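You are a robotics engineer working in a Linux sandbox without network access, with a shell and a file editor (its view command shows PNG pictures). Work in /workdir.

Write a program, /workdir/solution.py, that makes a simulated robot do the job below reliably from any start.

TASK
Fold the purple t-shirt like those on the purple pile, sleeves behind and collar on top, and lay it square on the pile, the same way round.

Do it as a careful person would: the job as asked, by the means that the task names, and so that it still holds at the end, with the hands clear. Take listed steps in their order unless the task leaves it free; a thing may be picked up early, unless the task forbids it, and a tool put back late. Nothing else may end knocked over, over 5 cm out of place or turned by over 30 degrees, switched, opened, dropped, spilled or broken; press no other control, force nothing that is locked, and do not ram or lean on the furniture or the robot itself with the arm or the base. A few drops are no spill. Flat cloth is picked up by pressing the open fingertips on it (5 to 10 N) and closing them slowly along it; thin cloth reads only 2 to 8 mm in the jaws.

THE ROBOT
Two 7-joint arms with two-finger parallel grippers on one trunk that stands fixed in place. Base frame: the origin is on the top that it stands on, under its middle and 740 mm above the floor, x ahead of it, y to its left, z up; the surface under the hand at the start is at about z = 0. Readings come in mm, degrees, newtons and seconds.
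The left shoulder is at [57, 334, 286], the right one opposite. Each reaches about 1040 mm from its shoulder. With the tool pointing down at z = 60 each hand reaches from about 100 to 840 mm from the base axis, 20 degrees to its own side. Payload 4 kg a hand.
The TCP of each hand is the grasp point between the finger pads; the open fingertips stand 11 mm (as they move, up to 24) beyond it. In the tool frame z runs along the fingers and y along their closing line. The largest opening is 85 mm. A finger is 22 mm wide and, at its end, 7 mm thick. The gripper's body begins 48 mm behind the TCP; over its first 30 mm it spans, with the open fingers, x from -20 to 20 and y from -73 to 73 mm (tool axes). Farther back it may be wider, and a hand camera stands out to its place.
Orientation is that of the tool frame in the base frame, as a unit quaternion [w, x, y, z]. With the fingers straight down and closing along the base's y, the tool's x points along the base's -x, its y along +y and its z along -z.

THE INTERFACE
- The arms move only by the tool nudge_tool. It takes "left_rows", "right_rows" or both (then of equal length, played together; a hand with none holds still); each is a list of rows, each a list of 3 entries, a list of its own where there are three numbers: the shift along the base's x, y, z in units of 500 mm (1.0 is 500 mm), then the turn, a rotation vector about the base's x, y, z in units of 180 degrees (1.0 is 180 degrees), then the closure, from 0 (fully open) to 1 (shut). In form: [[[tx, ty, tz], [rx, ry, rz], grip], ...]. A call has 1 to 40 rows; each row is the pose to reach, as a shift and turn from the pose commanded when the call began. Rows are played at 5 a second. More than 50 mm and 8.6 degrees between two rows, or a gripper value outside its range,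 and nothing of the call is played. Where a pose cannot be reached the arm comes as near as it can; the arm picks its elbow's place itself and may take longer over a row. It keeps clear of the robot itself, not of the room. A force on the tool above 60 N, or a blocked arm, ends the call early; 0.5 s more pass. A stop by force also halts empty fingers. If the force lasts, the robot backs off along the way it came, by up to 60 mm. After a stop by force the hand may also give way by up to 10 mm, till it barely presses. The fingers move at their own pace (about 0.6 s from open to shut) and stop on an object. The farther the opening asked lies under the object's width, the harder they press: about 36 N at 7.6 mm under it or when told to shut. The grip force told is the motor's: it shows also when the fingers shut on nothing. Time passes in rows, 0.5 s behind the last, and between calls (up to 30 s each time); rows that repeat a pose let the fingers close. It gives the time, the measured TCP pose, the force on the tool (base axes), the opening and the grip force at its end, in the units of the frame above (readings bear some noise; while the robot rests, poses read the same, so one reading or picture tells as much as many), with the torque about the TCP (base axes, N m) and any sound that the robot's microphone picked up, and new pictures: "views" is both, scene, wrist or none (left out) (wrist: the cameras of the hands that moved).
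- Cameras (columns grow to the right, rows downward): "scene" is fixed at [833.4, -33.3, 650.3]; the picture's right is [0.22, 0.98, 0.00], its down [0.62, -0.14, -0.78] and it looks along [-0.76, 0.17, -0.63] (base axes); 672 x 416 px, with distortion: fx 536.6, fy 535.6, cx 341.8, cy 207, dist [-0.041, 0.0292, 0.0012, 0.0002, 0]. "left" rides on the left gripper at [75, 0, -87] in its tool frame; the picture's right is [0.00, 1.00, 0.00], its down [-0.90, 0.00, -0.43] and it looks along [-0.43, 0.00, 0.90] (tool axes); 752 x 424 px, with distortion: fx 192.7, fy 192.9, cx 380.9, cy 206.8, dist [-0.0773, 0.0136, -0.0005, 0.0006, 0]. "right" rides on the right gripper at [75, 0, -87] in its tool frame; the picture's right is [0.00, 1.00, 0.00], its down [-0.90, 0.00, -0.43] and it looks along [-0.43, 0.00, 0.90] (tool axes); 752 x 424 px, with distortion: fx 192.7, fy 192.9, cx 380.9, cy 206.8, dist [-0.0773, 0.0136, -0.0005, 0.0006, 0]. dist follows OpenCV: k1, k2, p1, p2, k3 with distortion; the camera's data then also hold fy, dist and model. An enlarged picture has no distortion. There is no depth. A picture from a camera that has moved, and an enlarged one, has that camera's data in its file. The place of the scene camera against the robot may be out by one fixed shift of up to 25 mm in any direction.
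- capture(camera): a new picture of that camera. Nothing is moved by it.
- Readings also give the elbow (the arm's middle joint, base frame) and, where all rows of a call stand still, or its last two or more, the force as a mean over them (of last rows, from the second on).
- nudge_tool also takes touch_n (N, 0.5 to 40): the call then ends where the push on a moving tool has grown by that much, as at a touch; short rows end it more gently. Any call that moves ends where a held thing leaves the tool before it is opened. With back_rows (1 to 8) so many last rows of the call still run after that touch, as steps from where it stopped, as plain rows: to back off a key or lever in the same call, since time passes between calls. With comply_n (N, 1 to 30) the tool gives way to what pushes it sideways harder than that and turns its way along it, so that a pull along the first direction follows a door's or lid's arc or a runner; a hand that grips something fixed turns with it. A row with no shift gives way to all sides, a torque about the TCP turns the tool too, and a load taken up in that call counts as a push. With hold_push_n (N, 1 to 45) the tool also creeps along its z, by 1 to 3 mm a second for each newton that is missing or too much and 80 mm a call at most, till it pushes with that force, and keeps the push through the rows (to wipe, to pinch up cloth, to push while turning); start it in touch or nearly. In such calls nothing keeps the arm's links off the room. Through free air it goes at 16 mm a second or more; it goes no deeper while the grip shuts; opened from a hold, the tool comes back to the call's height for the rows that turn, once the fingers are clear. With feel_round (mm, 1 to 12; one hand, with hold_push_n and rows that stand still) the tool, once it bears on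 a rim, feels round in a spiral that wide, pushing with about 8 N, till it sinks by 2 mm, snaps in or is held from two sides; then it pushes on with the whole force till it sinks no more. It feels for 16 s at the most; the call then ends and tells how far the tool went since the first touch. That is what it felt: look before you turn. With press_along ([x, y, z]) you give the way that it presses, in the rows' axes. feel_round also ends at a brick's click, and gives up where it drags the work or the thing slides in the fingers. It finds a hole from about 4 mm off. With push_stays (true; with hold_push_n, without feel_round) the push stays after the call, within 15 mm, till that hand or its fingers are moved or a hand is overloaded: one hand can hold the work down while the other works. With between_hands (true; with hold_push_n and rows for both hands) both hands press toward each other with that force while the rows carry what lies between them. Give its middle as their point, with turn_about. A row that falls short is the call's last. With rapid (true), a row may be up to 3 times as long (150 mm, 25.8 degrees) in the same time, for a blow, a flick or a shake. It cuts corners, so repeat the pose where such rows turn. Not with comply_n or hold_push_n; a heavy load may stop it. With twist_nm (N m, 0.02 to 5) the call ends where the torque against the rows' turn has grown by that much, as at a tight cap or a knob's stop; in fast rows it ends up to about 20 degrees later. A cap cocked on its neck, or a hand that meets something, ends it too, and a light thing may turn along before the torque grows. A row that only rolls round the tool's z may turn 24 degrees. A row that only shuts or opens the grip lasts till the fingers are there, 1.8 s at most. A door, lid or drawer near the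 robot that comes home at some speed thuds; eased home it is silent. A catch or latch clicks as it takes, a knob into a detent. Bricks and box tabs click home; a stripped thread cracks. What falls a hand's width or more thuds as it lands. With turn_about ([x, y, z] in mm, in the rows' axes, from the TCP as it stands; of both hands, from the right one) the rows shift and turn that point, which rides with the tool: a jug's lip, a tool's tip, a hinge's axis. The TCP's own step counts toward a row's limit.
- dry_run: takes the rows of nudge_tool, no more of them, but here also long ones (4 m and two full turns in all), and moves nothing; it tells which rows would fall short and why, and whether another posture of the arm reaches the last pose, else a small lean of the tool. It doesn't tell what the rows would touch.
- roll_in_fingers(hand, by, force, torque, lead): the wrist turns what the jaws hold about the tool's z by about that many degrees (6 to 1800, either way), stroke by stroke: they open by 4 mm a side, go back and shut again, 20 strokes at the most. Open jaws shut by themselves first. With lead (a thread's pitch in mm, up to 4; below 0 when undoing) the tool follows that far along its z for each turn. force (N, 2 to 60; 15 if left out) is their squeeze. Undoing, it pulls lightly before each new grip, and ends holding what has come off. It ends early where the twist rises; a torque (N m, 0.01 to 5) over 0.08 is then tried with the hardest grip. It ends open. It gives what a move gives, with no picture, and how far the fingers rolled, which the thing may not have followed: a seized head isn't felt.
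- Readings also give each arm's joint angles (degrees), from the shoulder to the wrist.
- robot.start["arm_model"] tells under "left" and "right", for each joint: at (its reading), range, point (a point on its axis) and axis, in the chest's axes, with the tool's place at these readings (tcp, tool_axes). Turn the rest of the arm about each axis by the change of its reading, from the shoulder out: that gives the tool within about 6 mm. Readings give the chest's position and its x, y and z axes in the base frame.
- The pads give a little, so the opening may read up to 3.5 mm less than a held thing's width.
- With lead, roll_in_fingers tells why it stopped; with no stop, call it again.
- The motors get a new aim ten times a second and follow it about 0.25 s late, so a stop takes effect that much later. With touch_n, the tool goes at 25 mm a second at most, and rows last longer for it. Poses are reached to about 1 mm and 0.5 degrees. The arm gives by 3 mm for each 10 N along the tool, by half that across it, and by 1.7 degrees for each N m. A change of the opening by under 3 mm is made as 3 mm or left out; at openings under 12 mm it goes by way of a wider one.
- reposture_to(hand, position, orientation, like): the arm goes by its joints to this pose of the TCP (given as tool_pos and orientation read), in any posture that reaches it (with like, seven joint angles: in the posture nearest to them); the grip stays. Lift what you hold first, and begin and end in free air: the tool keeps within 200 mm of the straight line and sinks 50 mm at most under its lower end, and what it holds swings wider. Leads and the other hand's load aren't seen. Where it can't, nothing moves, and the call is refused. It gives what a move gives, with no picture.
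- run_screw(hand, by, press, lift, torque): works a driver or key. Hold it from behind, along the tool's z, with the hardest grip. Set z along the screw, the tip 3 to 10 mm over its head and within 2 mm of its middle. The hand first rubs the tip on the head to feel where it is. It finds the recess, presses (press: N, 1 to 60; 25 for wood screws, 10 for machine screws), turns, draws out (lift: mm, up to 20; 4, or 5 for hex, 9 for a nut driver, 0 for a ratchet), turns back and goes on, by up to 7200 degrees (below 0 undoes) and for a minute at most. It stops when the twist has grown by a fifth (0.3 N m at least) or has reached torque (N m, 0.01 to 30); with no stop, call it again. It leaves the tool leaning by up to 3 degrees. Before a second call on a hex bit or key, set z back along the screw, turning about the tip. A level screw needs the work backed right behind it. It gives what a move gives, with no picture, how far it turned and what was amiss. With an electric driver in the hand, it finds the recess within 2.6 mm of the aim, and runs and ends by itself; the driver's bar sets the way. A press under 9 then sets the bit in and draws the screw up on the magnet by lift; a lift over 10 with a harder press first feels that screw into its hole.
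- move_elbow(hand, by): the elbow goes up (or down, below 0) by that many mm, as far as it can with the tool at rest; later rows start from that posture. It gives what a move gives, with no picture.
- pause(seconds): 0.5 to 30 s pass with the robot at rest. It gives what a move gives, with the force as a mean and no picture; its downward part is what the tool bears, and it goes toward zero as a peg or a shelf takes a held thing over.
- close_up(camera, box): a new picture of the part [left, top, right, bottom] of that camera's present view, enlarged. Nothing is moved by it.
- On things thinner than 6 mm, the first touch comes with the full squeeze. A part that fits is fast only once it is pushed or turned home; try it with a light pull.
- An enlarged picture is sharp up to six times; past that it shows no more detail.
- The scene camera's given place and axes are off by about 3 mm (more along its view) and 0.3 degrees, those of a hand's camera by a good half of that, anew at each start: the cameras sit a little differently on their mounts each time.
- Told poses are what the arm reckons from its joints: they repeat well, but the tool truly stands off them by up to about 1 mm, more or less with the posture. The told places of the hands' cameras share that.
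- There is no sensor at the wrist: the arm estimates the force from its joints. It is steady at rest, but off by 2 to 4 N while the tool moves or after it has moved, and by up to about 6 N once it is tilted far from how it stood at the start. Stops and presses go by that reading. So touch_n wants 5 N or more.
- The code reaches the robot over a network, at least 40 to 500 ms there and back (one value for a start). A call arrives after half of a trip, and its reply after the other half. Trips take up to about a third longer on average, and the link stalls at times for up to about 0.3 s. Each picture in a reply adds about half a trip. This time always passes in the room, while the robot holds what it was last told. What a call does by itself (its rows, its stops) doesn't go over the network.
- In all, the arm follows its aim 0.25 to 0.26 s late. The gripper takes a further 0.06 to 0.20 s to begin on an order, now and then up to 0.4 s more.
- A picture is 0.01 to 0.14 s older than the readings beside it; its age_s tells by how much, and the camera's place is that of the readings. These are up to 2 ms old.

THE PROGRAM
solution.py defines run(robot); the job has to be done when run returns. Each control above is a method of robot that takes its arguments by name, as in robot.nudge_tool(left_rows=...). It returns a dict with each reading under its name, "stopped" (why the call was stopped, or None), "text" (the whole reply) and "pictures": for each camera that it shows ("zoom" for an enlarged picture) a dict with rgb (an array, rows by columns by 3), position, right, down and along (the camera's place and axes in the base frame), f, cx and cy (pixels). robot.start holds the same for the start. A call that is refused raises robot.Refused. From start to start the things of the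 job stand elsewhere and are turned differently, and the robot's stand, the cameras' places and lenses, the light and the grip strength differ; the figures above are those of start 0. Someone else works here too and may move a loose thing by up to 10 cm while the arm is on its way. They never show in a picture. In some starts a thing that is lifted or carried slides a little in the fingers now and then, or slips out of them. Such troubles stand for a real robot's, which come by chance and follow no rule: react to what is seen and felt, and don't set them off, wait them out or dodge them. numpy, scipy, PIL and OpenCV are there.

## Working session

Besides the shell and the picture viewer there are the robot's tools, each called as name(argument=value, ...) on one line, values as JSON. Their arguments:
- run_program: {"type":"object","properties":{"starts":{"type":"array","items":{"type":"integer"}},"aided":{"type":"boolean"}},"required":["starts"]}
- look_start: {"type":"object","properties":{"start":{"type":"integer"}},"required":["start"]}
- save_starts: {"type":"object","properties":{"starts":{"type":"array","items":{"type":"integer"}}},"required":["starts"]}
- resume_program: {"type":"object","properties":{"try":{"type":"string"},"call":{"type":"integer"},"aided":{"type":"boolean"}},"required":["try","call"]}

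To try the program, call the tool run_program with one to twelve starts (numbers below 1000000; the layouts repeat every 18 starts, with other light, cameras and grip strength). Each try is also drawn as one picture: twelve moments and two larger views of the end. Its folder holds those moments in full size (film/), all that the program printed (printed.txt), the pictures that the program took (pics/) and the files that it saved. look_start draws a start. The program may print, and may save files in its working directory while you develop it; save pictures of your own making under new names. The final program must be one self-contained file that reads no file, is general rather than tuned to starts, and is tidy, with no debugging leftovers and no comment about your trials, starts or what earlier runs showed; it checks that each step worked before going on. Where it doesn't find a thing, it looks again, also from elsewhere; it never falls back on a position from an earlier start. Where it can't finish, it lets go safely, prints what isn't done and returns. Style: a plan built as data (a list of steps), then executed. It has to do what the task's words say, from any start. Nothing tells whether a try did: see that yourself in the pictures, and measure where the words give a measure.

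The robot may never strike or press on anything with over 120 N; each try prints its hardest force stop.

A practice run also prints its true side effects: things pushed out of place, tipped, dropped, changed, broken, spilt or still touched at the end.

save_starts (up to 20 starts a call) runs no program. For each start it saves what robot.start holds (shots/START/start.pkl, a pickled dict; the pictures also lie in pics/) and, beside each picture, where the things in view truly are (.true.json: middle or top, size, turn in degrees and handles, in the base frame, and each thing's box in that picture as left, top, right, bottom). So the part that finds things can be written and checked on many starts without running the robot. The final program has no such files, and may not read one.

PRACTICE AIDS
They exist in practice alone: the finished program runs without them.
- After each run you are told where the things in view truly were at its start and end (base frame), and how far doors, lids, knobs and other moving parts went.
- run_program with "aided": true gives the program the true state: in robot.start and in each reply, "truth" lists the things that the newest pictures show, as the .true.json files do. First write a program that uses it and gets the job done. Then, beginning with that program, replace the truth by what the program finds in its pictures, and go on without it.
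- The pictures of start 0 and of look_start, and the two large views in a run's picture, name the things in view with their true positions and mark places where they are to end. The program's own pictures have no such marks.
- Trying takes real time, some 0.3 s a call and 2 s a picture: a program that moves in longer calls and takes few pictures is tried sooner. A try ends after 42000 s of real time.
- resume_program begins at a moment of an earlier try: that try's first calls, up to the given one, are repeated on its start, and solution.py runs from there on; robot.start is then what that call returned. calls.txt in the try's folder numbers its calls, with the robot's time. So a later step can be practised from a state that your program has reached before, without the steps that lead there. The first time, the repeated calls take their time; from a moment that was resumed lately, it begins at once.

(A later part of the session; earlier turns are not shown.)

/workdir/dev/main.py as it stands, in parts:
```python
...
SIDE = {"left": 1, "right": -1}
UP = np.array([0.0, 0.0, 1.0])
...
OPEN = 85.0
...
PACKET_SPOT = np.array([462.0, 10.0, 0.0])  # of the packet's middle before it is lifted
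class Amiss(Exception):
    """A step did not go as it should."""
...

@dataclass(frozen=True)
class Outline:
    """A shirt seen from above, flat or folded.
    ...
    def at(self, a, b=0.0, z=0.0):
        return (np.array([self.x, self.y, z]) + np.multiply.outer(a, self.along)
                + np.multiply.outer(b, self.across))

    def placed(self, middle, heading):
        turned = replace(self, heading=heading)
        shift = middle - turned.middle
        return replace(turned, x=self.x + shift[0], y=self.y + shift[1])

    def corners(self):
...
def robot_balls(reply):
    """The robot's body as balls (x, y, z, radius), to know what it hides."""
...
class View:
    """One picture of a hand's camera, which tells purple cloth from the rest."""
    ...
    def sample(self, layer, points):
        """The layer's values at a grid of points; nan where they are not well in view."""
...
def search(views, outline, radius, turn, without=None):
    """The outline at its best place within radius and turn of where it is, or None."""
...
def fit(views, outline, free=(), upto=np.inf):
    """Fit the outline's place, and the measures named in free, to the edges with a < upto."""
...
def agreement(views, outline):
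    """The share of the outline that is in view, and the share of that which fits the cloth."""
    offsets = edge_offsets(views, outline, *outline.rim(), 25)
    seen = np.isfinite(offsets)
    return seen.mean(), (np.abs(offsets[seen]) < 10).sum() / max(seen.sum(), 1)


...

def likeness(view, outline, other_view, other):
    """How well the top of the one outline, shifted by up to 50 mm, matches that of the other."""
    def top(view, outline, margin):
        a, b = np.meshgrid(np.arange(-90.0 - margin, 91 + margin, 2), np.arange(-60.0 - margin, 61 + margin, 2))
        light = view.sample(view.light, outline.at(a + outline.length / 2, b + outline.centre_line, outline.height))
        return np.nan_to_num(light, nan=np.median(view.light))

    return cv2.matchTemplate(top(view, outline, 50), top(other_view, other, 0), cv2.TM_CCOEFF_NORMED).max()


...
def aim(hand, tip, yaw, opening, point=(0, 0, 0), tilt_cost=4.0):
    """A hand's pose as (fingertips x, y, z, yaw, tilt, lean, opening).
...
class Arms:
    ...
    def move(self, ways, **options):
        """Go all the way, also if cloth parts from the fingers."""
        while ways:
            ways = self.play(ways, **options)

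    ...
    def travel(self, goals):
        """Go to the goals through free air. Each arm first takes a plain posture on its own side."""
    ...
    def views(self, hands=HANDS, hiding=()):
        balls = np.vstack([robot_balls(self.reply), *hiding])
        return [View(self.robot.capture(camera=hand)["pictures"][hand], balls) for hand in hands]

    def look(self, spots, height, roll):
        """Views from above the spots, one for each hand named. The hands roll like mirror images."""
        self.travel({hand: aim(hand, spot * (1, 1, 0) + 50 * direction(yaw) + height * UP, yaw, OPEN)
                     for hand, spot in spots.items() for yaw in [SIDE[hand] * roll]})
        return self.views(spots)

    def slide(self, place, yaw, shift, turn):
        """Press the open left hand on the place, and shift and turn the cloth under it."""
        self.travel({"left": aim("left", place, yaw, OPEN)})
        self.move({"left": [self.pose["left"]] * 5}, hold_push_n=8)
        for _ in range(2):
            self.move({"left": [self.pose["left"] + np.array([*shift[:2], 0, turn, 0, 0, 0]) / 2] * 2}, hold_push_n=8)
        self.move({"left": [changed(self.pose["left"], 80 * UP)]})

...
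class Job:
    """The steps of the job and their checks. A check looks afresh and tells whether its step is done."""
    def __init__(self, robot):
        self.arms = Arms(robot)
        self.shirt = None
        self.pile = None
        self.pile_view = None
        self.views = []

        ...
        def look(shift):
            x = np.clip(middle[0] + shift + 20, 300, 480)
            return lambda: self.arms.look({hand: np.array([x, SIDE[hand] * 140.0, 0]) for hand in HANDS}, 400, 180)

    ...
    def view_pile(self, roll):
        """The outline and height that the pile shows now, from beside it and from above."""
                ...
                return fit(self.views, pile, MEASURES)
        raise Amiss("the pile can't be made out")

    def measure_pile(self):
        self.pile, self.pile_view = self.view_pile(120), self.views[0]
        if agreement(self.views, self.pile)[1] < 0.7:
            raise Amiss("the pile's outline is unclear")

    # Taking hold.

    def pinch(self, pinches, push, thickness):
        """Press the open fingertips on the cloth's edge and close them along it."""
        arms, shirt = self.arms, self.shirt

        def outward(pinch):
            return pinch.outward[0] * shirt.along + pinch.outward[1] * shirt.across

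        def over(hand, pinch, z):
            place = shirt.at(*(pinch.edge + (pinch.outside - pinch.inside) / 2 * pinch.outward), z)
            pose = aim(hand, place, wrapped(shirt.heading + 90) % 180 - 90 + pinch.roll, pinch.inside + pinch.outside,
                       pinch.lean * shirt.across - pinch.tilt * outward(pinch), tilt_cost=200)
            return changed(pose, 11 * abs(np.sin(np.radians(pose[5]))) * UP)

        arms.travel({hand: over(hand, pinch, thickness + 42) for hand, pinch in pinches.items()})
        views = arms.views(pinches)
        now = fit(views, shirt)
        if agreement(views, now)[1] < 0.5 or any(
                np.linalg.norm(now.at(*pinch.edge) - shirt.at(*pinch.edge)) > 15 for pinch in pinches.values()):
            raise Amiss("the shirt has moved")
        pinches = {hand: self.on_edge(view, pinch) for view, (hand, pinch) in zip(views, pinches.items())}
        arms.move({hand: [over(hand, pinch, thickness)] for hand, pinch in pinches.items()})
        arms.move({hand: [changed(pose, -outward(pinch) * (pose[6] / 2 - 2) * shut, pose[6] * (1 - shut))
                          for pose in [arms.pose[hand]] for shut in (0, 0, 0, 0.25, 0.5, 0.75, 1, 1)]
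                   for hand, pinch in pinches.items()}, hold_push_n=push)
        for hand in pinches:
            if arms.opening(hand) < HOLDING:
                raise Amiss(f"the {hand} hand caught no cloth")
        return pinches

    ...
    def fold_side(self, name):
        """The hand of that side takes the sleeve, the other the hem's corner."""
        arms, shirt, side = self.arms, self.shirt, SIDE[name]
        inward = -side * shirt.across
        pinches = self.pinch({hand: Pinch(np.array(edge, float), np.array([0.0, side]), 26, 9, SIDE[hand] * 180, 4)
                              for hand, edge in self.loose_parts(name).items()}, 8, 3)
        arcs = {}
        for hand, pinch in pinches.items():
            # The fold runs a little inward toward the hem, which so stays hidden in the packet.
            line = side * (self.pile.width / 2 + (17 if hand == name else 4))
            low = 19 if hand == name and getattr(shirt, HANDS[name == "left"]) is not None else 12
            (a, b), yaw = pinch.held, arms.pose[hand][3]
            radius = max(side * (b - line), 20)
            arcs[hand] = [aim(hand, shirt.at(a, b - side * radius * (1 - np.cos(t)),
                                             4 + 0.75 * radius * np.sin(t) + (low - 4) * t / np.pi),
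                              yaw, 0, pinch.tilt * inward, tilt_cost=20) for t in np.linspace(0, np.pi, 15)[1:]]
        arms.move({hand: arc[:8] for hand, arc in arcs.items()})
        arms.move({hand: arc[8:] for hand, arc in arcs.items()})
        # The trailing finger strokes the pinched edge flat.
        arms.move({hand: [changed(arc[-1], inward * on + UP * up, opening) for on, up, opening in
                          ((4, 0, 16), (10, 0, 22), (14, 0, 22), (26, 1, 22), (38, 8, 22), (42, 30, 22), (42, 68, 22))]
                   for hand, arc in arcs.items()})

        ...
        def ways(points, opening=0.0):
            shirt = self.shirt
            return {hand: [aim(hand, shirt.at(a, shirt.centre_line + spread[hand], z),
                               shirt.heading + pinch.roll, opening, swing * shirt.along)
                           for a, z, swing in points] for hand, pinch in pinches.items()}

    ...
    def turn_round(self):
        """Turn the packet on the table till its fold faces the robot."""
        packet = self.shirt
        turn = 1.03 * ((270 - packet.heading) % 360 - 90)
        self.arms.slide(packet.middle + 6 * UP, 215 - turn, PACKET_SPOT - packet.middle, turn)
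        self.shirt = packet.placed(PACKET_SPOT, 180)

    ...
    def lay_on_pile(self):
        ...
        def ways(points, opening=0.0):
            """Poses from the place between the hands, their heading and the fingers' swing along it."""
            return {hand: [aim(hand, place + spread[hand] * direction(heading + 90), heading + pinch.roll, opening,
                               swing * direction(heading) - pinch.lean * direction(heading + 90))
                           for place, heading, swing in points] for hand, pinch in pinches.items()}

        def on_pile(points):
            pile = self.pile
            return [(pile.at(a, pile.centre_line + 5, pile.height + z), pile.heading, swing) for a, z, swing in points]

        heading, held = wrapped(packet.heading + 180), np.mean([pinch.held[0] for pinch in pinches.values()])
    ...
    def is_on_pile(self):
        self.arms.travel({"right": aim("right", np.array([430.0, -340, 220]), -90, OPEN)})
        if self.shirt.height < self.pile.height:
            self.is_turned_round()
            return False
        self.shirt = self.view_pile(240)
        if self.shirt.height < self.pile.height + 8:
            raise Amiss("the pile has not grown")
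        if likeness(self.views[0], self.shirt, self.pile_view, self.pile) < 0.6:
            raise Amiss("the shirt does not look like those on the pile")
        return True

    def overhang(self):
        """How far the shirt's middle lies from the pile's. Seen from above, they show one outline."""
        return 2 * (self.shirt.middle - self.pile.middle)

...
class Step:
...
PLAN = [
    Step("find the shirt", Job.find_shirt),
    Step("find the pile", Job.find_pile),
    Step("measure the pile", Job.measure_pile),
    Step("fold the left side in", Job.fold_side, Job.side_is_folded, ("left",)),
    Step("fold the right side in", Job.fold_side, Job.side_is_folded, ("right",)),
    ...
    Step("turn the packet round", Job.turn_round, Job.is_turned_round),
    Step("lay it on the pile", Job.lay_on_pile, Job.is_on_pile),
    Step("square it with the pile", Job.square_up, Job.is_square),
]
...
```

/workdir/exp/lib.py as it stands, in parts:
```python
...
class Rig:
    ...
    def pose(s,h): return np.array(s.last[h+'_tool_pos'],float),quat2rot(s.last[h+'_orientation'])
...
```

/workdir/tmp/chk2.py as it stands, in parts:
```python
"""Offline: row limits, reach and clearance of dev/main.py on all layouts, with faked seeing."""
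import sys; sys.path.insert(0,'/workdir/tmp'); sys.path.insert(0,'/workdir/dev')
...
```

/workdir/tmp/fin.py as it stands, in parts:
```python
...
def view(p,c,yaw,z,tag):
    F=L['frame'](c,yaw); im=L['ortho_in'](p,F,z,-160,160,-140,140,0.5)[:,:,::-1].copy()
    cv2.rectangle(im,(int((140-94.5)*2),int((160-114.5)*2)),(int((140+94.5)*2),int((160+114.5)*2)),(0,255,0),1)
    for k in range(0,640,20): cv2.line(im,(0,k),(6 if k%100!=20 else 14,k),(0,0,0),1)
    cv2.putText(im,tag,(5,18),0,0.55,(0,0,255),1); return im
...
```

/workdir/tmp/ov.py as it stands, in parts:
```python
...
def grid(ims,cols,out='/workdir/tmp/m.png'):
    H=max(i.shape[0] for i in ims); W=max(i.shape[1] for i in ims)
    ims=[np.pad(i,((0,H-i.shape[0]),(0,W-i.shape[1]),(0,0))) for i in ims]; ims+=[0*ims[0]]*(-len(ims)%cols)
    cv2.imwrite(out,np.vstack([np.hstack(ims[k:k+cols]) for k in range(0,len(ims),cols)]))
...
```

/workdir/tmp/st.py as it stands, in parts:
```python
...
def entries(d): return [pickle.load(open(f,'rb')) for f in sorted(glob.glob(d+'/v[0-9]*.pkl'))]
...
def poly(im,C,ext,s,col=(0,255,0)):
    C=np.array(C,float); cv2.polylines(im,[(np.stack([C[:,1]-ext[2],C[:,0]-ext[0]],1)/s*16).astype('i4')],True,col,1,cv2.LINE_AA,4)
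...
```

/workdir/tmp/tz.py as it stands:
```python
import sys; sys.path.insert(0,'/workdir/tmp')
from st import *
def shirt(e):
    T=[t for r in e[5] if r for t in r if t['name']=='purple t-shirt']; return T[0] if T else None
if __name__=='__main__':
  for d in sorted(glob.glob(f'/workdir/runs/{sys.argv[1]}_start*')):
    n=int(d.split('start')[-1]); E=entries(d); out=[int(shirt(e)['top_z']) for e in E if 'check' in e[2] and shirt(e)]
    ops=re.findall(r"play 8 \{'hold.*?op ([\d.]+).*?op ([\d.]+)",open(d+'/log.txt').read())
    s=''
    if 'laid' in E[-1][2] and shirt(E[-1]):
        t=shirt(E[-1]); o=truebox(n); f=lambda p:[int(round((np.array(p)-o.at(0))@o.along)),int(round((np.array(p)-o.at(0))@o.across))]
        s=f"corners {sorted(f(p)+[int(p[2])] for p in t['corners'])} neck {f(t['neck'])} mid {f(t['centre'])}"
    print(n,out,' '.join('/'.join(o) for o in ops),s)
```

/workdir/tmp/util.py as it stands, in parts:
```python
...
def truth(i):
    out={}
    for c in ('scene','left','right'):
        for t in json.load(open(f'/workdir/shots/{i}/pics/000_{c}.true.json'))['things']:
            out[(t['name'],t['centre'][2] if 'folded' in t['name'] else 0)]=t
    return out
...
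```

View /workdir/tmp/m1.png

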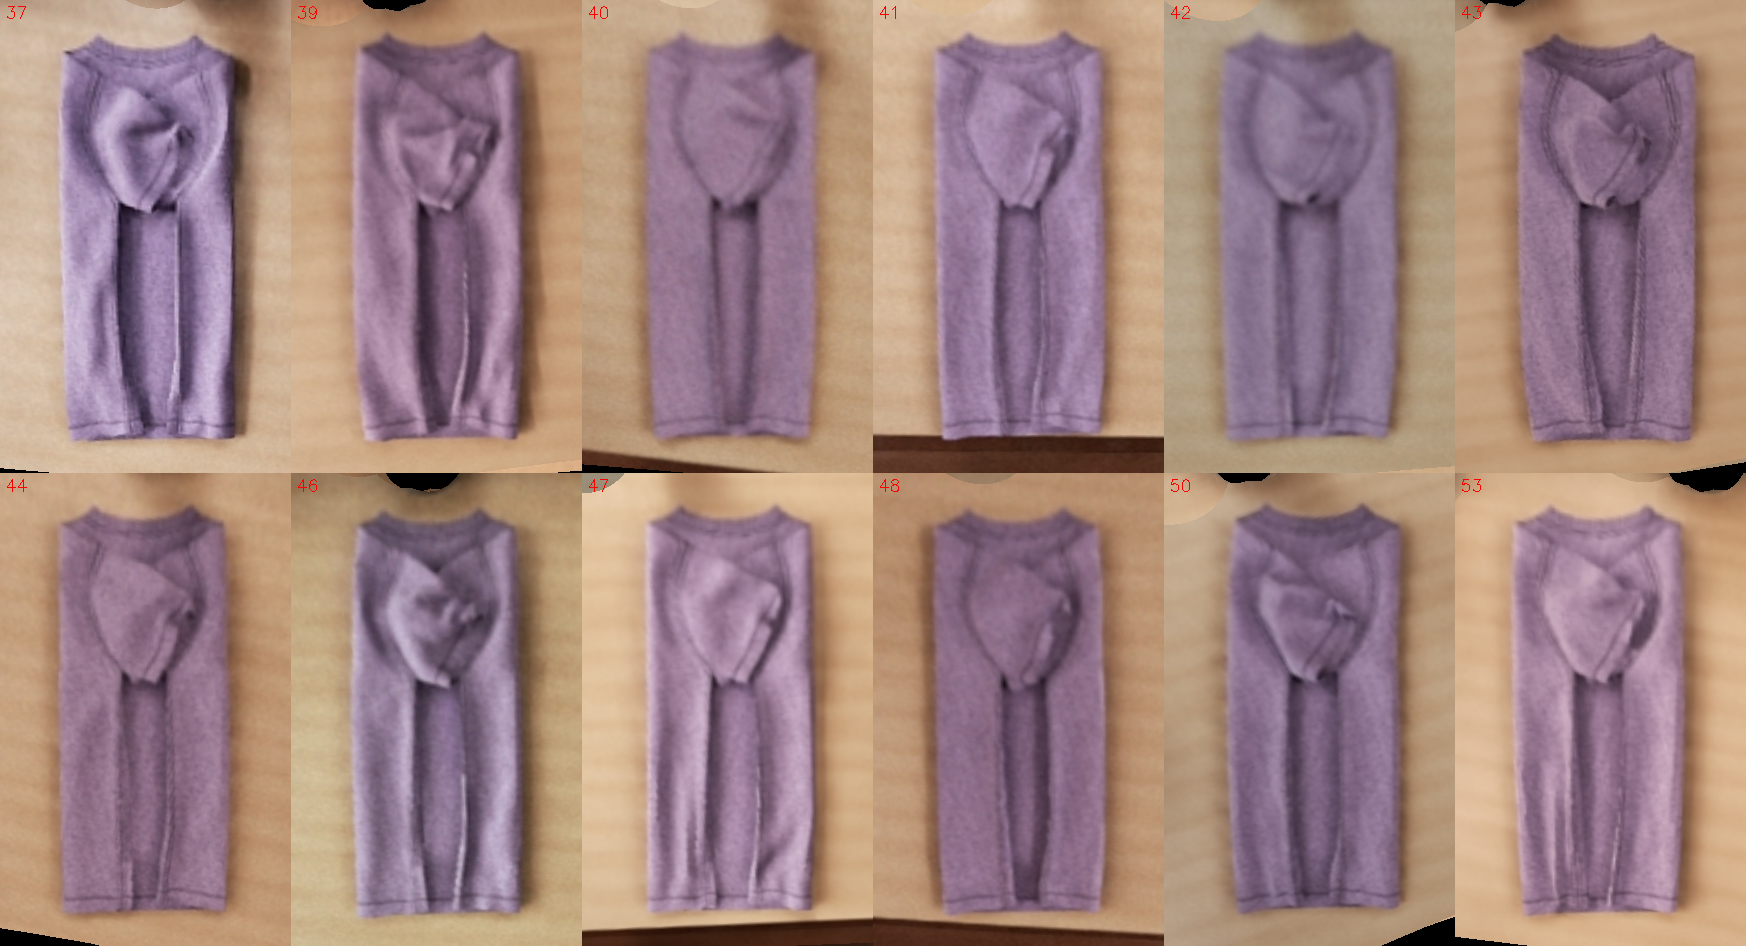

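View /workdir/tmp/m.png

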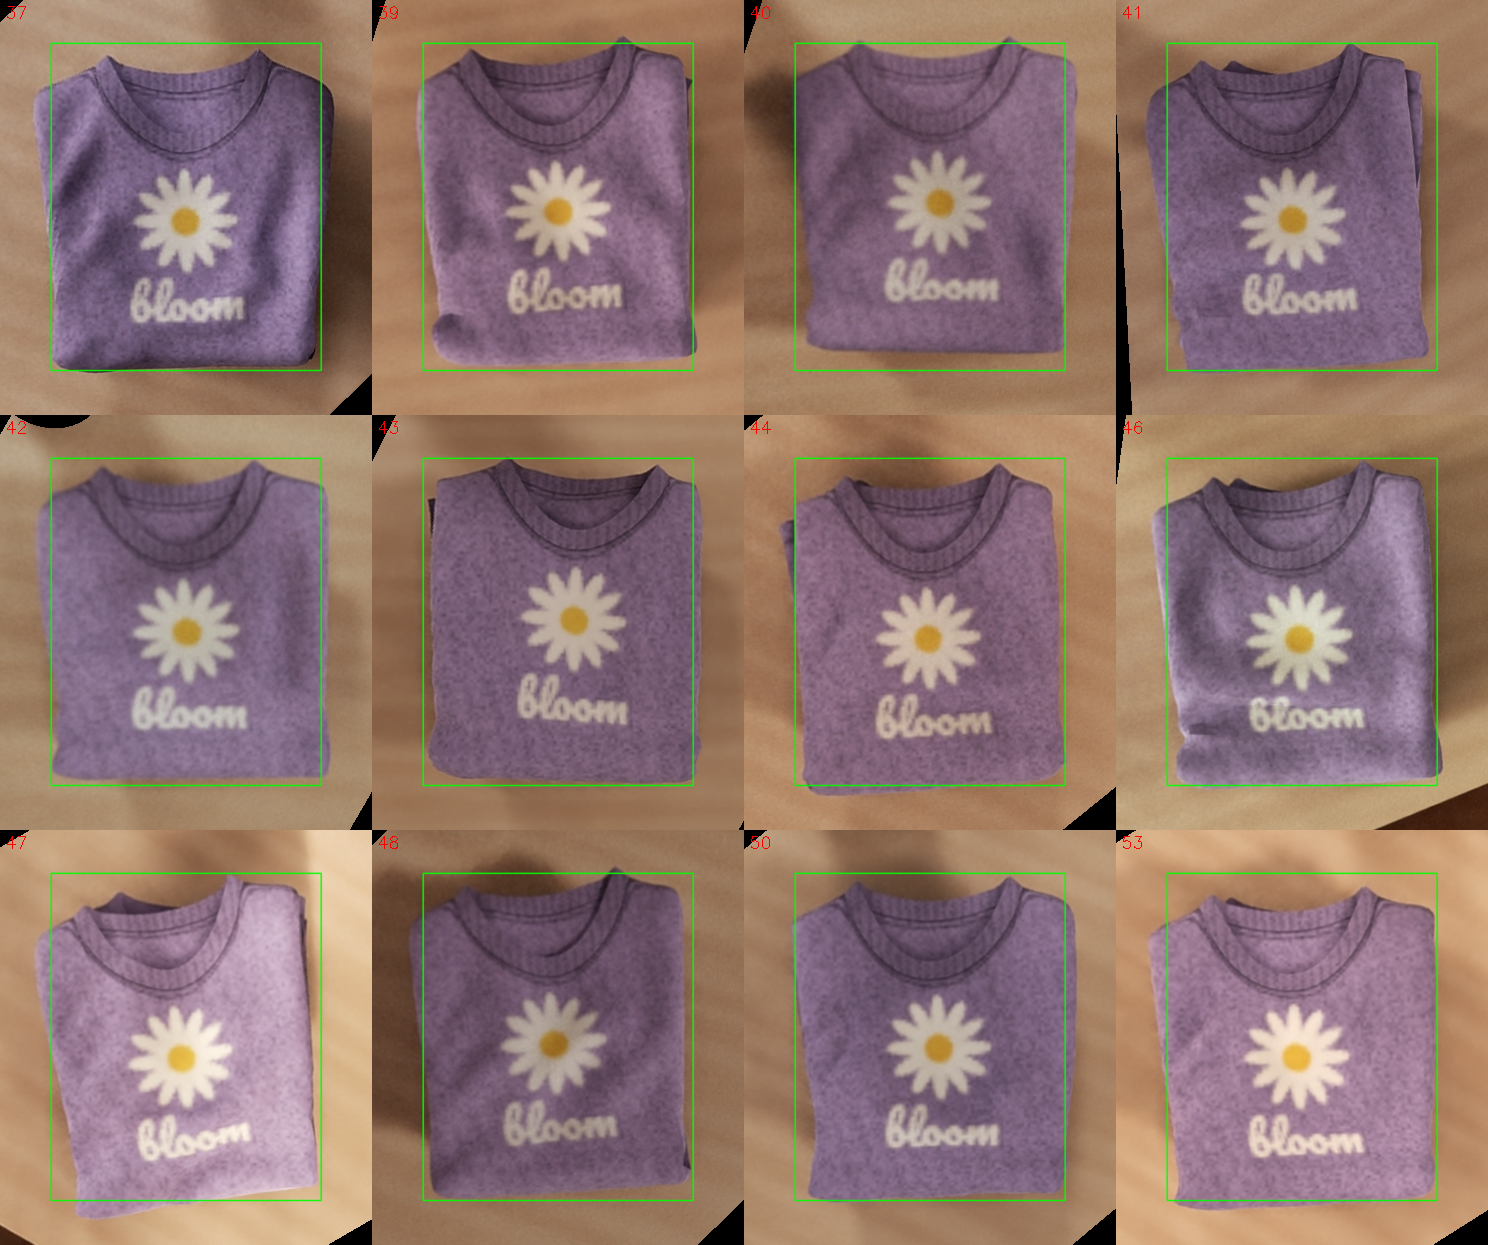

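```bash
cd /workdir; cat > tmp/fp.py <<'E'
import sys,os; sys.path.insert(0,'/workdir/tmp')
from tz import *
rng=np.random.default_rng(0); ims=[]
for d in sorted(glob.glob(f'/workdir/runs/{sys.argv[1]}_start*')):
    n=int(d.split('start')[-1]); E=[e for e in entries(d) if 'lay_on_pile' in e[2]]; e=E[-1]
    P=M.Outline(**e[4]); pk=M.Outline(**e[3]); hanging=pk.length-32
    end=(P.length+pk.length)/2-29; first=end-pk.length-5; goal=P.at(first,P.centre_line+5,P.height+hanging+33)
    hid=[np.append(goal+b*P.across-z*M.UP,50) for b in (-70,0,70) for z in np.linspace(20,hanging-20,5)]
    balls=np.vstack([M.robot_balls(e[1]),*hid]); V=[M.View(p,balls) for p in e[0]]
    out=[]
    for k in range(4):
        t=rng.uniform(0,2*np.pi); Q=P.placed(P.middle+(0 if k==0 else 90)*np.array([np.cos(t),np.sin(t),0]),P.heading+(rng.uniform(-10,10) if k else 0))
        q=M.search(V,Q,130,30)
        if q is None: out.append('None'); continue
        q=M.fit(V,q); s,f=M.agreement(V,q); dm=q.middle-P.middle
        out.append('(%.0f,%.0f,%.1f s%.2f f%.2f)'%(dm@P.along,dm@P.across,q.heading-P.heading,s,f))
    print(n,*out)
    if len(ims)<8:
        ext=(-150,330,-220,220)
        for v in V: im=top([v],P,ext,1.3); poly(im,P.corners(),ext,1.3); ims.append(im)
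grid(ims,4)
E
python tmp/fp.py 011
```

```text
37 (-8,2,-0.2 s0.67 f0.92) (-8,2,-0.2 s0.67 f0.92) (-8,2,-0.2 s0.67 f0.92) (-8,2,-0.2 s0.67 f0.92)
39 (-4,3,-1.0 s0.73 f0.89) (-4,3,-1.0 s0.73 f0.91) (-4,3,-1.0 s0.73 f0.89) (-4,3,-1.0 s0.73 f0.89)
40 (-1,-0,-1.3 s0.74 f0.91) (-1,-0,-1.6 s0.74 f0.91) (-1,-0,-1.7 s0.74 f0.91) (-1,-0,-1.7 s0.74 f0.91)
41 (-2,4,-0.4 s0.76 f0.93) (-2,4,-0.3 s0.76 f0.93) (-2,4,-0.3 s0.76 f0.93) (-2,4,-0.4 s0.76 f0.93)
42 (-3,5,-1.1 s0.74 f0.93) (-3,5,-1.0 s0.74 f0.93) (-3,5,-0.8 s0.74 f0.93) (-3,5,-1.1 s0.74 f0.93)
43 (-5,3,-2.3 s0.71 f0.93) (-5,3,-2.1 s0.71 f0.93) (-5,2,-1.7 s0.73 f0.91) (-5,2,-1.6 s0.73 f0.89)
44 (-1,4,-0.9 s0.74 f0.93) (-1,5,-1.2 s0.74 f0.93) (-1,4,-0.8 s0.74 f0.91) (-1,5,-1.5 s0.74 f0.93)
46 (-7,4,-1.5 s0.71 f0.91) (-7,4,-1.4 s0.71 f0.91) (-7,4,-1.4 s0.71 f0.91) (-7,3,-1.4 s0.71 f0.91)
47 (-1,1,-1.6 s0.70 f0.94) (-1,1,-1.5 s0.70 f0.94) (-1,1,-1.4 s0.70 f0.94) (-1,1,-1.4 s0.70 f0.94)
48 (-3,7,-1.6 s0.73 f0.93) (-3,7,-1.8 s0.73 f0.93) (-3,7,-1.7 s0.73 f0.93) (-3,7,-1.8 s0.73 f0.93)
50 (-4,3,-1.7 s0.73 f0.89) (-4,3,-1.5 s0.73 f0.88) (-4,3,-1.7 s0.73 f0.89) (-4,3,-1.8 s0.73 f0.89)
53 (1,8,-1.2 s0.76 f0.93) (1,8,-1.2 s0.76 f0.93) (1,8,-1.2 s0.76 f0.93) (1,8,-1.2 s0.76 f0.93)
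```

View /workdir/tmp/m.png

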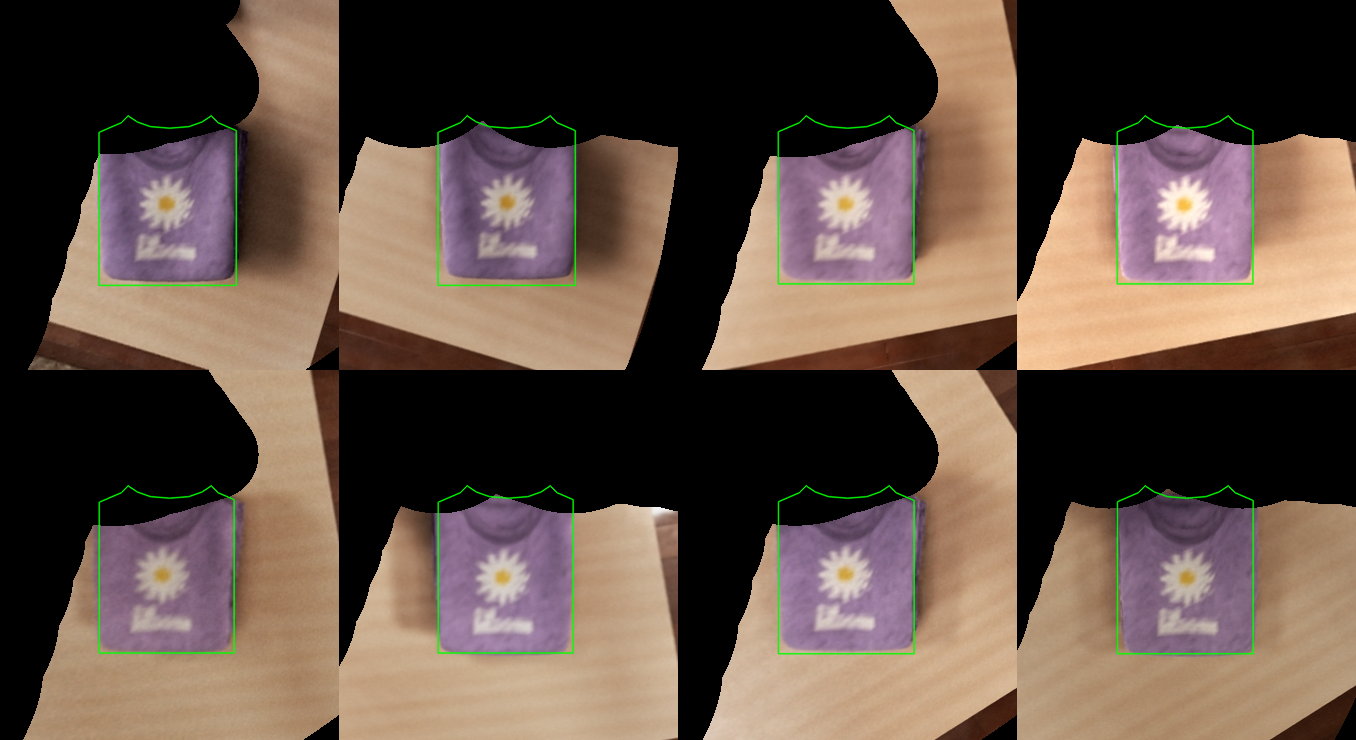

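```bash
cd /workdir; cp dev/main.py dev/main_v2.py; python - <<'E'
s=open('dev/main.py').read()
def rep(a,b):
    global s
    assert s.count(a)==1,(s.count(a),a); s=s.replace(a,b)
rep('''def likeness(view, outline, other_view, other):
    """How well the top of the one outline, shifted by up to 50 mm, matches that of the other."""
    def top(view, outline, margin):
        a, b = np.meshgrid(np.arange(-90.0 - margin, 91 + margin, 2), np.arange(-60.0 - margin, 61 + margin, 2))
        light = view.sample(view.light, outline.at(a + outline.length / 2, b + outline.centre_line, outline.height))
        return np.nan_to_num(light, nan=np.median(view.light))

    return cv2.matchTemplate(top(view, outline, 50), top(other_view, other, 0), cv2.TM_CCOEFF_NORMED).max()
''','''def front(view, outline, margin=0):
    """A picture of the collar and print on top of a folded shirt."""
    a, b = np.meshgrid(np.arange(-90.0 - margin, 91 + margin, 2), np.arange(-60.0 - margin, 61 + margin, 2))
    light = view.sample(view.light, outline.at(a + outline.length / 2, b + outline.centre_line, outline.height))
    return np.nan_to_num(light, nan=np.median(view.light))
''')
rep('''        """Press the open left hand on the place, and shift and turn the cloth under it."""
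        self.travel({"left": aim("left", place, yaw, OPEN)})
''','''        """Press the open left hand on the place below it, and shift and turn the cloth there."""
        self.move({"left": [aim("left", place + z * UP, yaw, OPEN) for z in (70, 0)]})
''')
rep("        self.pile_view = None\n","        self.pile_front = None\n")
rep('''        self.pile, self.pile_view = self.view_pile(120), self.views[0]
''','''        self.pile = self.view_pile(120)
        self.pile_front = front(self.views[0], self.pile)
''')
rep('''    # Taking hold.

''','''    # Taking hold.

    def expect_unmoved(self, views, points):
        """The views must show these (a, b) points of the shirt where they were."""
        now = fit(views, self.shirt)
        moved = max(np.linalg.norm(now.at(*point) - self.shirt.at(*point)) for point in points)
        if moved > 15 or agreement(views, now)[1] < 0.5:
            raise Amiss("the shirt has moved")

''')
rep('''        now = fit(views, shirt)
        if agreement(views, now)[1] < 0.5 or any(
                np.linalg.norm(now.at(*pinch.edge) - shirt.at(*pinch.edge)) > 15 for pinch in pinches.values()):
            raise Amiss("the shirt has moved")
''','''        self.expect_unmoved(views, [pinch.edge for pinch in pinches.values()])
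''')
rep("(17 if hand == name else 4)","(14 if hand == name else 4)")
rep('''        self.arms.slide(packet.middle + 6 * UP, 215 - turn, PACKET_SPOT - packet.middle, turn)
''','''        self.expect_unmoved(self.arms.look({"left": packet.middle}, 170, 215 - turn), [(packet.length / 2, 0)])
        self.arms.slide(packet.middle + 6 * UP, 215 - turn, PACKET_SPOT - packet.middle, turn)
''')
rep('''            pile = self.pile
            return [(pile.at(a, pile.centre_line + 5, pile.height + z), pile.heading, swing) for a, z, swing in points]
''','''            # The right hand has to lean to reach the pile, which skews the packet. The path makes up for that.
            pile = self.pile.placed(self.pile.middle + 5 * self.pile.across, self.pile.heading - 2.5)
            return [(pile.at(a, pile.centre_line, pile.height + z), pile.heading, swing) for a, z, swing in points]
''')
rep('''        if likeness(self.views[0], self.shirt, self.pile_view, self.pile) < 0.6:
''','''        if cv2.matchTemplate(front(self.views[0], self.shirt, 50), self.pile_front, cv2.TM_CCOEFF_NORMED).max() < 0.6:
''')
a=s.index("    def overhang(self):"); b=s.index("@dataclass(frozen=True)\nclass Step")
s=s[:a]+'''    def misfit(self):
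        """The shift and turn that would square the shirt. Seen from above, it shows one outline with the pile."""
        return 2 * (self.pile.middle - self.shirt.middle), self.pile.heading - self.shirt.heading

    def square_up(self):
        if not self.is_square():
            self.arms.slide(self.shirt.middle + (self.shirt.height - 10) * UP, self.pile.heading + 240, *self.misfit())
            self.shirt = self.view_pile(240)

    def is_square(self):
        shift, turn = self.misfit()
        return np.linalg.norm(shift) < 20 and abs(turn) < 9


'''+s[b:]
rep('''    Step("lay it on the pile", Job.lay_on_pile, Job.is_on_pile),
''','''    Step("look at the pile again", Job.measure_pile),
    Step("lay the packet on the pile", Job.lay_on_pile, Job.is_on_pile),
''')
open('dev/main.py','w').write(s)
E
awk 'length>120' dev/main.py; cat tmp/chk2.py; python - <<'E'
import sys; sys.path.insert(0,'/workdir/tmp')
import util
for i in range(18):
    T=[t for t in util.truth(i).values() if t['name']=='purple t-shirt'][0]; print(i,T['centre'])
for i in (108,109,110):
    T=[t for t in util.truth(i).values() if t['name']=='purple t-shirt'][0]; print(i%18,T['centre'])
E
```

```text
            place = (np.clip(pose[0], 360, 500), SIDE[hand] * max(SIDE[hand] * pose[1], 190), np.clip(pose[2], 190, 280))
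        arms.move(ways(on_pile([(end + 4, 28, -35), (end + 20, 30, -35), (end + 40, 38, -35), (end + 45, 80, -35)]), 36))
"""Offline: row limits, reach and clearance of dev/main.py on all layouts, with faked seeing."""
import sys; sys.path.insert(0,'/workdir/tmp'); sys.path.insert(0,'/workdir/dev')
from clear import *
import util, lay
import importlib,os; M=importlib.import_module(os.environ.get('MOD','main'))
class Refused(Exception): pass
class Fake:
    Refused=Refused
    def __init__(s,start):
        s.start=load(start); s.cmd={h:(np.array(s.start[h+'_tool_pos']),quat2rot(s.start[h+'_orientation'])) for h in HANDS}; s.t=0; s.op={h:85 for h in HANDS}; s.worst=(1e9,); s.n=0; s.lean=0
    def reply(s):
        r=dict(s.start); r['clock']=s.t
        for h in HANDS: r[h+'_tool_pos']=s.cmd[h][0].round(1).tolist(); r[h+'_orientation']=rot2quat(s.cmd[h][1]); r[h+'_opening']=max(s.op[h],7)
        return r
    def nudge_tool(s,**k):
        base=dict(s.cmd); n=len(k.get('left_rows') or k.get('right_rows')); assert n<=40; s.n+=1
        for i in range(n):
            for h in HANDS:
                if h+'_rows' not in k: continue
                t,r,g=k[h+'_rows'][i]; assert 0<=g<=1
                p=base[h][0]+500*np.array(t); R=Rot.from_rotvec(np.array(r)*np.pi)*base[h][1]
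                d=np.linalg.norm(p-s.cmd[h][0]); a=np.degrees((s.cmd[h][1].inv()*R).magnitude())
                if d>50 or a>8.6: print('!!! ROW LIMIT',h,i,d,a)
                s.cmd[h]=(p,R); s.op[h]=85*(1-g)
            if i%2==0 or i==n-1:
                c=clearance(s.cmd['left'],s.cmd['right']); s.w0=min(getattr(s,'w0',1e9),c[3]); s.worst=min(s.worst,(c[0],s.n,i,s.cmd['left'][0].round().tolist(),s.cmd['right'][0].round().tolist()))
        s.t+=n*.2+.7
        return s.reply()
    def reposture_to(s,hand,position,orientation,like):
        s.cmd[hand]=(np.array(position),quat2rot(orientation)); s.t+=2; s.n+=1
        if abs(like[6])>160: print('q7',like)
        return s.reply()
    def capture(s,**k): return s.reply()
def measured(s,h,m0=M.Arms.measured):
    p=m0(s,h); y=s.goal.get(h,0) if hasattr(s,'goal') else 0; p[3]=y+M.wrapped(p[3]-y); return p
def repost(s,h,pose,r0=M.Arms.reposture):
    s.goal=dict(getattr(s,'goal',{}),**{h:pose[3]}); r0(s,h,pose)
def play(s,ways,p0=M.Arms.play,**o):
    s.goal=dict(getattr(s,'goal',{}),**{h:w[-1][3] for h,w in ways.items()}); return p0(s,ways,**o)
M.Arms.measured=measured; M.Arms.reposture=repost; M.Arms.play=play
M.fit=lambda v,o,*a,**k:o; M.search=lambda v,o,*a,**k:o; M.agreement=lambda *a:(1,1); hs=[]; M.top_height=lambda *a:hs.pop(0)
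M.Job.on_edge=lambda s,v,p:p; M.likeness=lambda *a:1; M.edge_offsets=lambda v,o,p,n,r:-80.+0*p[:,0]; M.Arms.views=lambda s,hands=HANDS,hiding=():[None]*len(hands)
for i in map(int,sys.argv[1:]):
    hs[:]=[54.,76.,76.]; f=Fake(i); job=M.Job(f); S,yaw=shirt_frame(list(truth(i).values())); c,py=lay.pile(i); out=[]
    job.find_shirt(); job.shirt=M.Outline(*S(455,0)[:2],yaw); job.pile=M.Outline(length=220,left=90,right=90,height=54).placed(np.array([c[0],c[1],0]),py)
    for st in M.PLAN[2:]:
        f.worst=(1e9,); f.w0=1e9
        if 'square' in st.name: job.shirt=job.shirt.placed(job.shirt.middle+(10,0,0),job.shirt.heading)
        st.action(job,*st.arguments)
        if st.check: st.check(job,*st.arguments)
        out.append((f.worst[0] if f.worst[0]>5 else f.worst,f.w0))
    print(i,f.n,round(f.t),out,flush=True)
0 [335.0, 17.0, 2.0]
1 [308.0, -46.0, 2.0]
2 [331.0, 44.0, 2.0]
3 [288.0, 13.0, 2.0]
4 [338.0, -5.0, 2.0]
5 [368.0, -3.0, 2.0]
6 [313.0, 5.0, 2.0]
7 [307.0, 47.0, 2.0]
8 [306.0, 45.0, 2.0]
9 [288.0, 33.0, 2.0]
10 [276.0, 19.0, 2.0]
11 [355.0, 71.0, 2.0]
12 [354.0, -15.0, 2.0]
13 [284.0, -33.0, 2.0]
14 [294.0, -35.0, 2.0]
15 [303.0, 41.0, 2.0]
16 [317.0, 29.0, 2.0]
17 [288.0, -73.0, 2.0]
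0 [335.0, 17.0, 2.0]
1 [308.0, -46.0, 2.0]
2 [331.0, 44.0, 2.0]
```

```bash
cd /workdir; python - <<'E'
s=open('dev/main.py').read()
def rep(a,b):
    global s
    assert s.count(a)==1,(s.count(a),a); s=s.replace(a,b)
rep('''            place = (np.clip(pose[0], 360, 500), SIDE[hand] * max(SIDE[hand] * pose[1], 190), np.clip(pose[2], 190, 280))
            return aim(hand, np.array(place), pose[3], goals[hand][6])
''','''            mirror = np.array([1, SIDE[hand], 1])
            return aim(hand, mirror * np.clip(mirror * pose[:3], (360, 190, 190), (500, np.inf, 280)),
                       pose[3], goals[hand][6])
''')
rep('''        arms.move(ways(on_pile([(end + 4, 28, -35), (end + 20, 30, -35), (end + 40, 38, -35), (end + 45, 80, -35)]), 36))
''','''        arms.move(ways(on_pile([(end + on, z, -35) for on, z in ((4, 28), (20, 30), (40, 38), (45, 80))]), 36))
''')
open('dev/main.py','w').write(s)
s=open('tmp/chk2.py').read()
s=s.replace("M.likeness=lambda *a:1;","M.front=lambda v,o,m=0:np.eye(9,dtype='f4');").replace("hs[:]=[54.,76.,76.]","hs[:]=[54.,54.,76.,76.]").replace("job.shirt.middle+(10,0,0)","job.shirt.middle+(14,0,0)")
open('tmp/chk2.py','w').write(s)
E
cat > dev/fault.py <<'E'


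# ---- dev: rehearse the recoveries with made-up troubles
run_logged = run
def run(robot):
    centre=tuple(int(round(v)) for v in [t for t in robot.start['truth'] if t['name']=='purple t-shirt'][0]['centre'][:2])
    C={0:(335,17),1:(308,-46),2:(331,44),3:(288,13),4:(338,-5),5:(368,-3),6:(313,5),7:(307,47),8:(306,45),9:(288,33),10:(276,19),11:(355,71),12:(354,-15),13:(284,-33),14:(294,-35),15:(303,41),16:(317,29),17:(288,-73)}
    layout=min(C,key=lambda k:np.hypot(C[k][0]-centre[0],C[k][1]-centre[1]))
    moved=MOVED.get(layout); slip=SLIPS.get(layout); print('layout',layout,moved,slip)
    state=dict(step=None,n=None,done=False)
    def wrap(step):
        def g(job,*a):
            state.update(step=step.name,n=None)
            if moved and not state['done'] and moved[0] in step.name:
                state['done']=True; o=getattr(job,moved[1]); setattr(job,moved[1],o.placed(o.middle+(moved[2],moved[3],0),o.heading+moved[4]))
            return step.action(job,*a)
        g.__name__=step.action.__name__
        return replace(step,action=g)
    PLAN[:]=[wrap(s) for s in PLAN]
    class Faulty:
        def __getattr__(s,k): return getattr(robot,k)
        def nudge_tool(s,**k):
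            state['n']=0 if 'hold_push_n' in k else None if state['n'] is None else state['n']+1
            if slip and not state['done'] and slip[0] in state['step'] and state['n']==slip[2]:
                state['done']=True
                for key in k:
                    rows=k[key][:slip[3]]; last=rows[-1]
                    k[key]=rows+[[last[0],last[1],g if key.startswith(slip[1]) else last[2]] for g in (.5,)*6+(1,)*4]
                r=dict(robot.nudge_tool(**k)); r['stopped']='made up: the held thing left the tool'; print('opening after',r[slip[1]+'_opening']); return r
            return robot.nudge_tool(**k)
    run_logged(Faulty())
MOVED={0:('left side','shirt',60,-70,8),2:('hem to','shirt',-40,80,-6),9:('turn the','shirt',50,70,5),13:('lay the','shirt',-50,60,5),15:('lay the','pile',50,-60,5)}
SLIPS={5:('left side','left',1,5),8:('right side','left',1,6),10:('hem to','right',3,5),7:('lay the','right',1,5),1:('lay the','left',2,6)}
E
cat dev/main.py dev/log.py dev/fault.py > solution.py; python -c "import ast;ast.parse(open('solution.py').read())"; nproc
(for l in "0 1 2 3 4" "5 6 7 8 9" "10 11 12 13" "14 15 16 17"; do timeout 550 python tmp/chk2.py $l & done; wait) 2>&1 | sed 's/np.float64//g' | cut -c1-330
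```

```text
2
10 103 188 [(184, 184), (59, 59), (87, 80), (41, 41), (208, 205), (223, 209), (42, 42), (260, 260)]
0 103 187 [(184, 184), (88, 46), (121, 89), (42, 42), (208, 206), (188, 188), (42, 42), (197, 197)]
5 103 190 [(156, 156), (82, 54), (89, 60), (42, 42), (184, 184), (156, 156), (19, -22), (166, 166)]
14 103 197 [(116, 116), (116, 92), (34, 16), (41, 41), (117, 117), (116, 116), (29, 29), (118, 118)]
6 103 193 [(134, 134), (108, 88), (93, 62), (41, 41), (189, 189), (134, 134), (29, 26), (144, 144)]
1 103 188 [(184, 184), (84, 35), (112, 112), (41, 41), (154, 154), (196, 196), (42, 42), (190, 190)]
11 103 186 [(184, 184), (104, 86), (80, 30), (30, 30), (208, 208), (223, 209), (42, 42), (228, 228)]
15 103 187 [(184, 184), (84, 84), (82, 53), (41, 41), (208, 208), (223, 209), (42, 42), (260, 260)]
7 103 188 [(184, 184), (118, 118), (80, 24), (41, 41), (208, 206), (222, 209), (42, 42), (223, 223)]
2 103 187 [(184, 184), (124, 110), (80, 31), (42, 42), (208, 208), (223, 209), (42, 42), (260, 260)]
12 103 192 [(122, 122), (88, 47), (108, 78), (41, 41), (174, 174), (122, 122), (31, 31), (120, 120)]
16 103 186 [(184, 184), (74, 61), (113, 84), (41, 41), (208, 208), (223, 209), (42, 42), (236, 236)]
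8 103 187 [(184, 184), (49, 49), (124, 92), (42, 42), (208, 208), (214, 209), (42, 42), (200, 200)]
3 103 188 [(184, 184), (96, 96), (77, 56), (41, 41), (188, 188), (220, 209), (42, 42), (217, 217)]
13 103 190 [(172, 172), (61, 28), (105, 101), (42, 42), (178, 178), (172, 172), (42, 42), (165, 165)]
17 103 191 [(175, 175), (81, 22), (95, 95), (30, 30), (134, 134), (175, 175), (42, 42), (166, 166)]
9 103 188 [(184, 184), (108, 104), (61, 21), (42, 42), (190, 190), (223, 209), (42, 42), (260, 259)]
4 103 191 [(153, 153), (86, 45), (123, 92), (41, 41), (187, 187), (153, 153), (37, 10), (141, 141)]
```

```bash
cd /workdir; sed -i "s/SLIPS={5:/SLIPS={16:/" dev/fault.py; cat dev/main.py dev/log.py dev/fault.py > solution.py; tail -2 solution.py
```

```text
MOVED={0:('left side','shirt',60,-70,8),2:('hem to','shirt',-40,80,-6),9:('turn the','shirt',50,70,5),13:('lay the','shirt',-50,60,5),15:('lay the','pile',50,-60,5)}
SLIPS={16:('left side','left',1,5),8:('right side','left',1,6),10:('hem to','right',3,5),7:('lay the','right',1,5),1:('lay the','left',2,6)}
```

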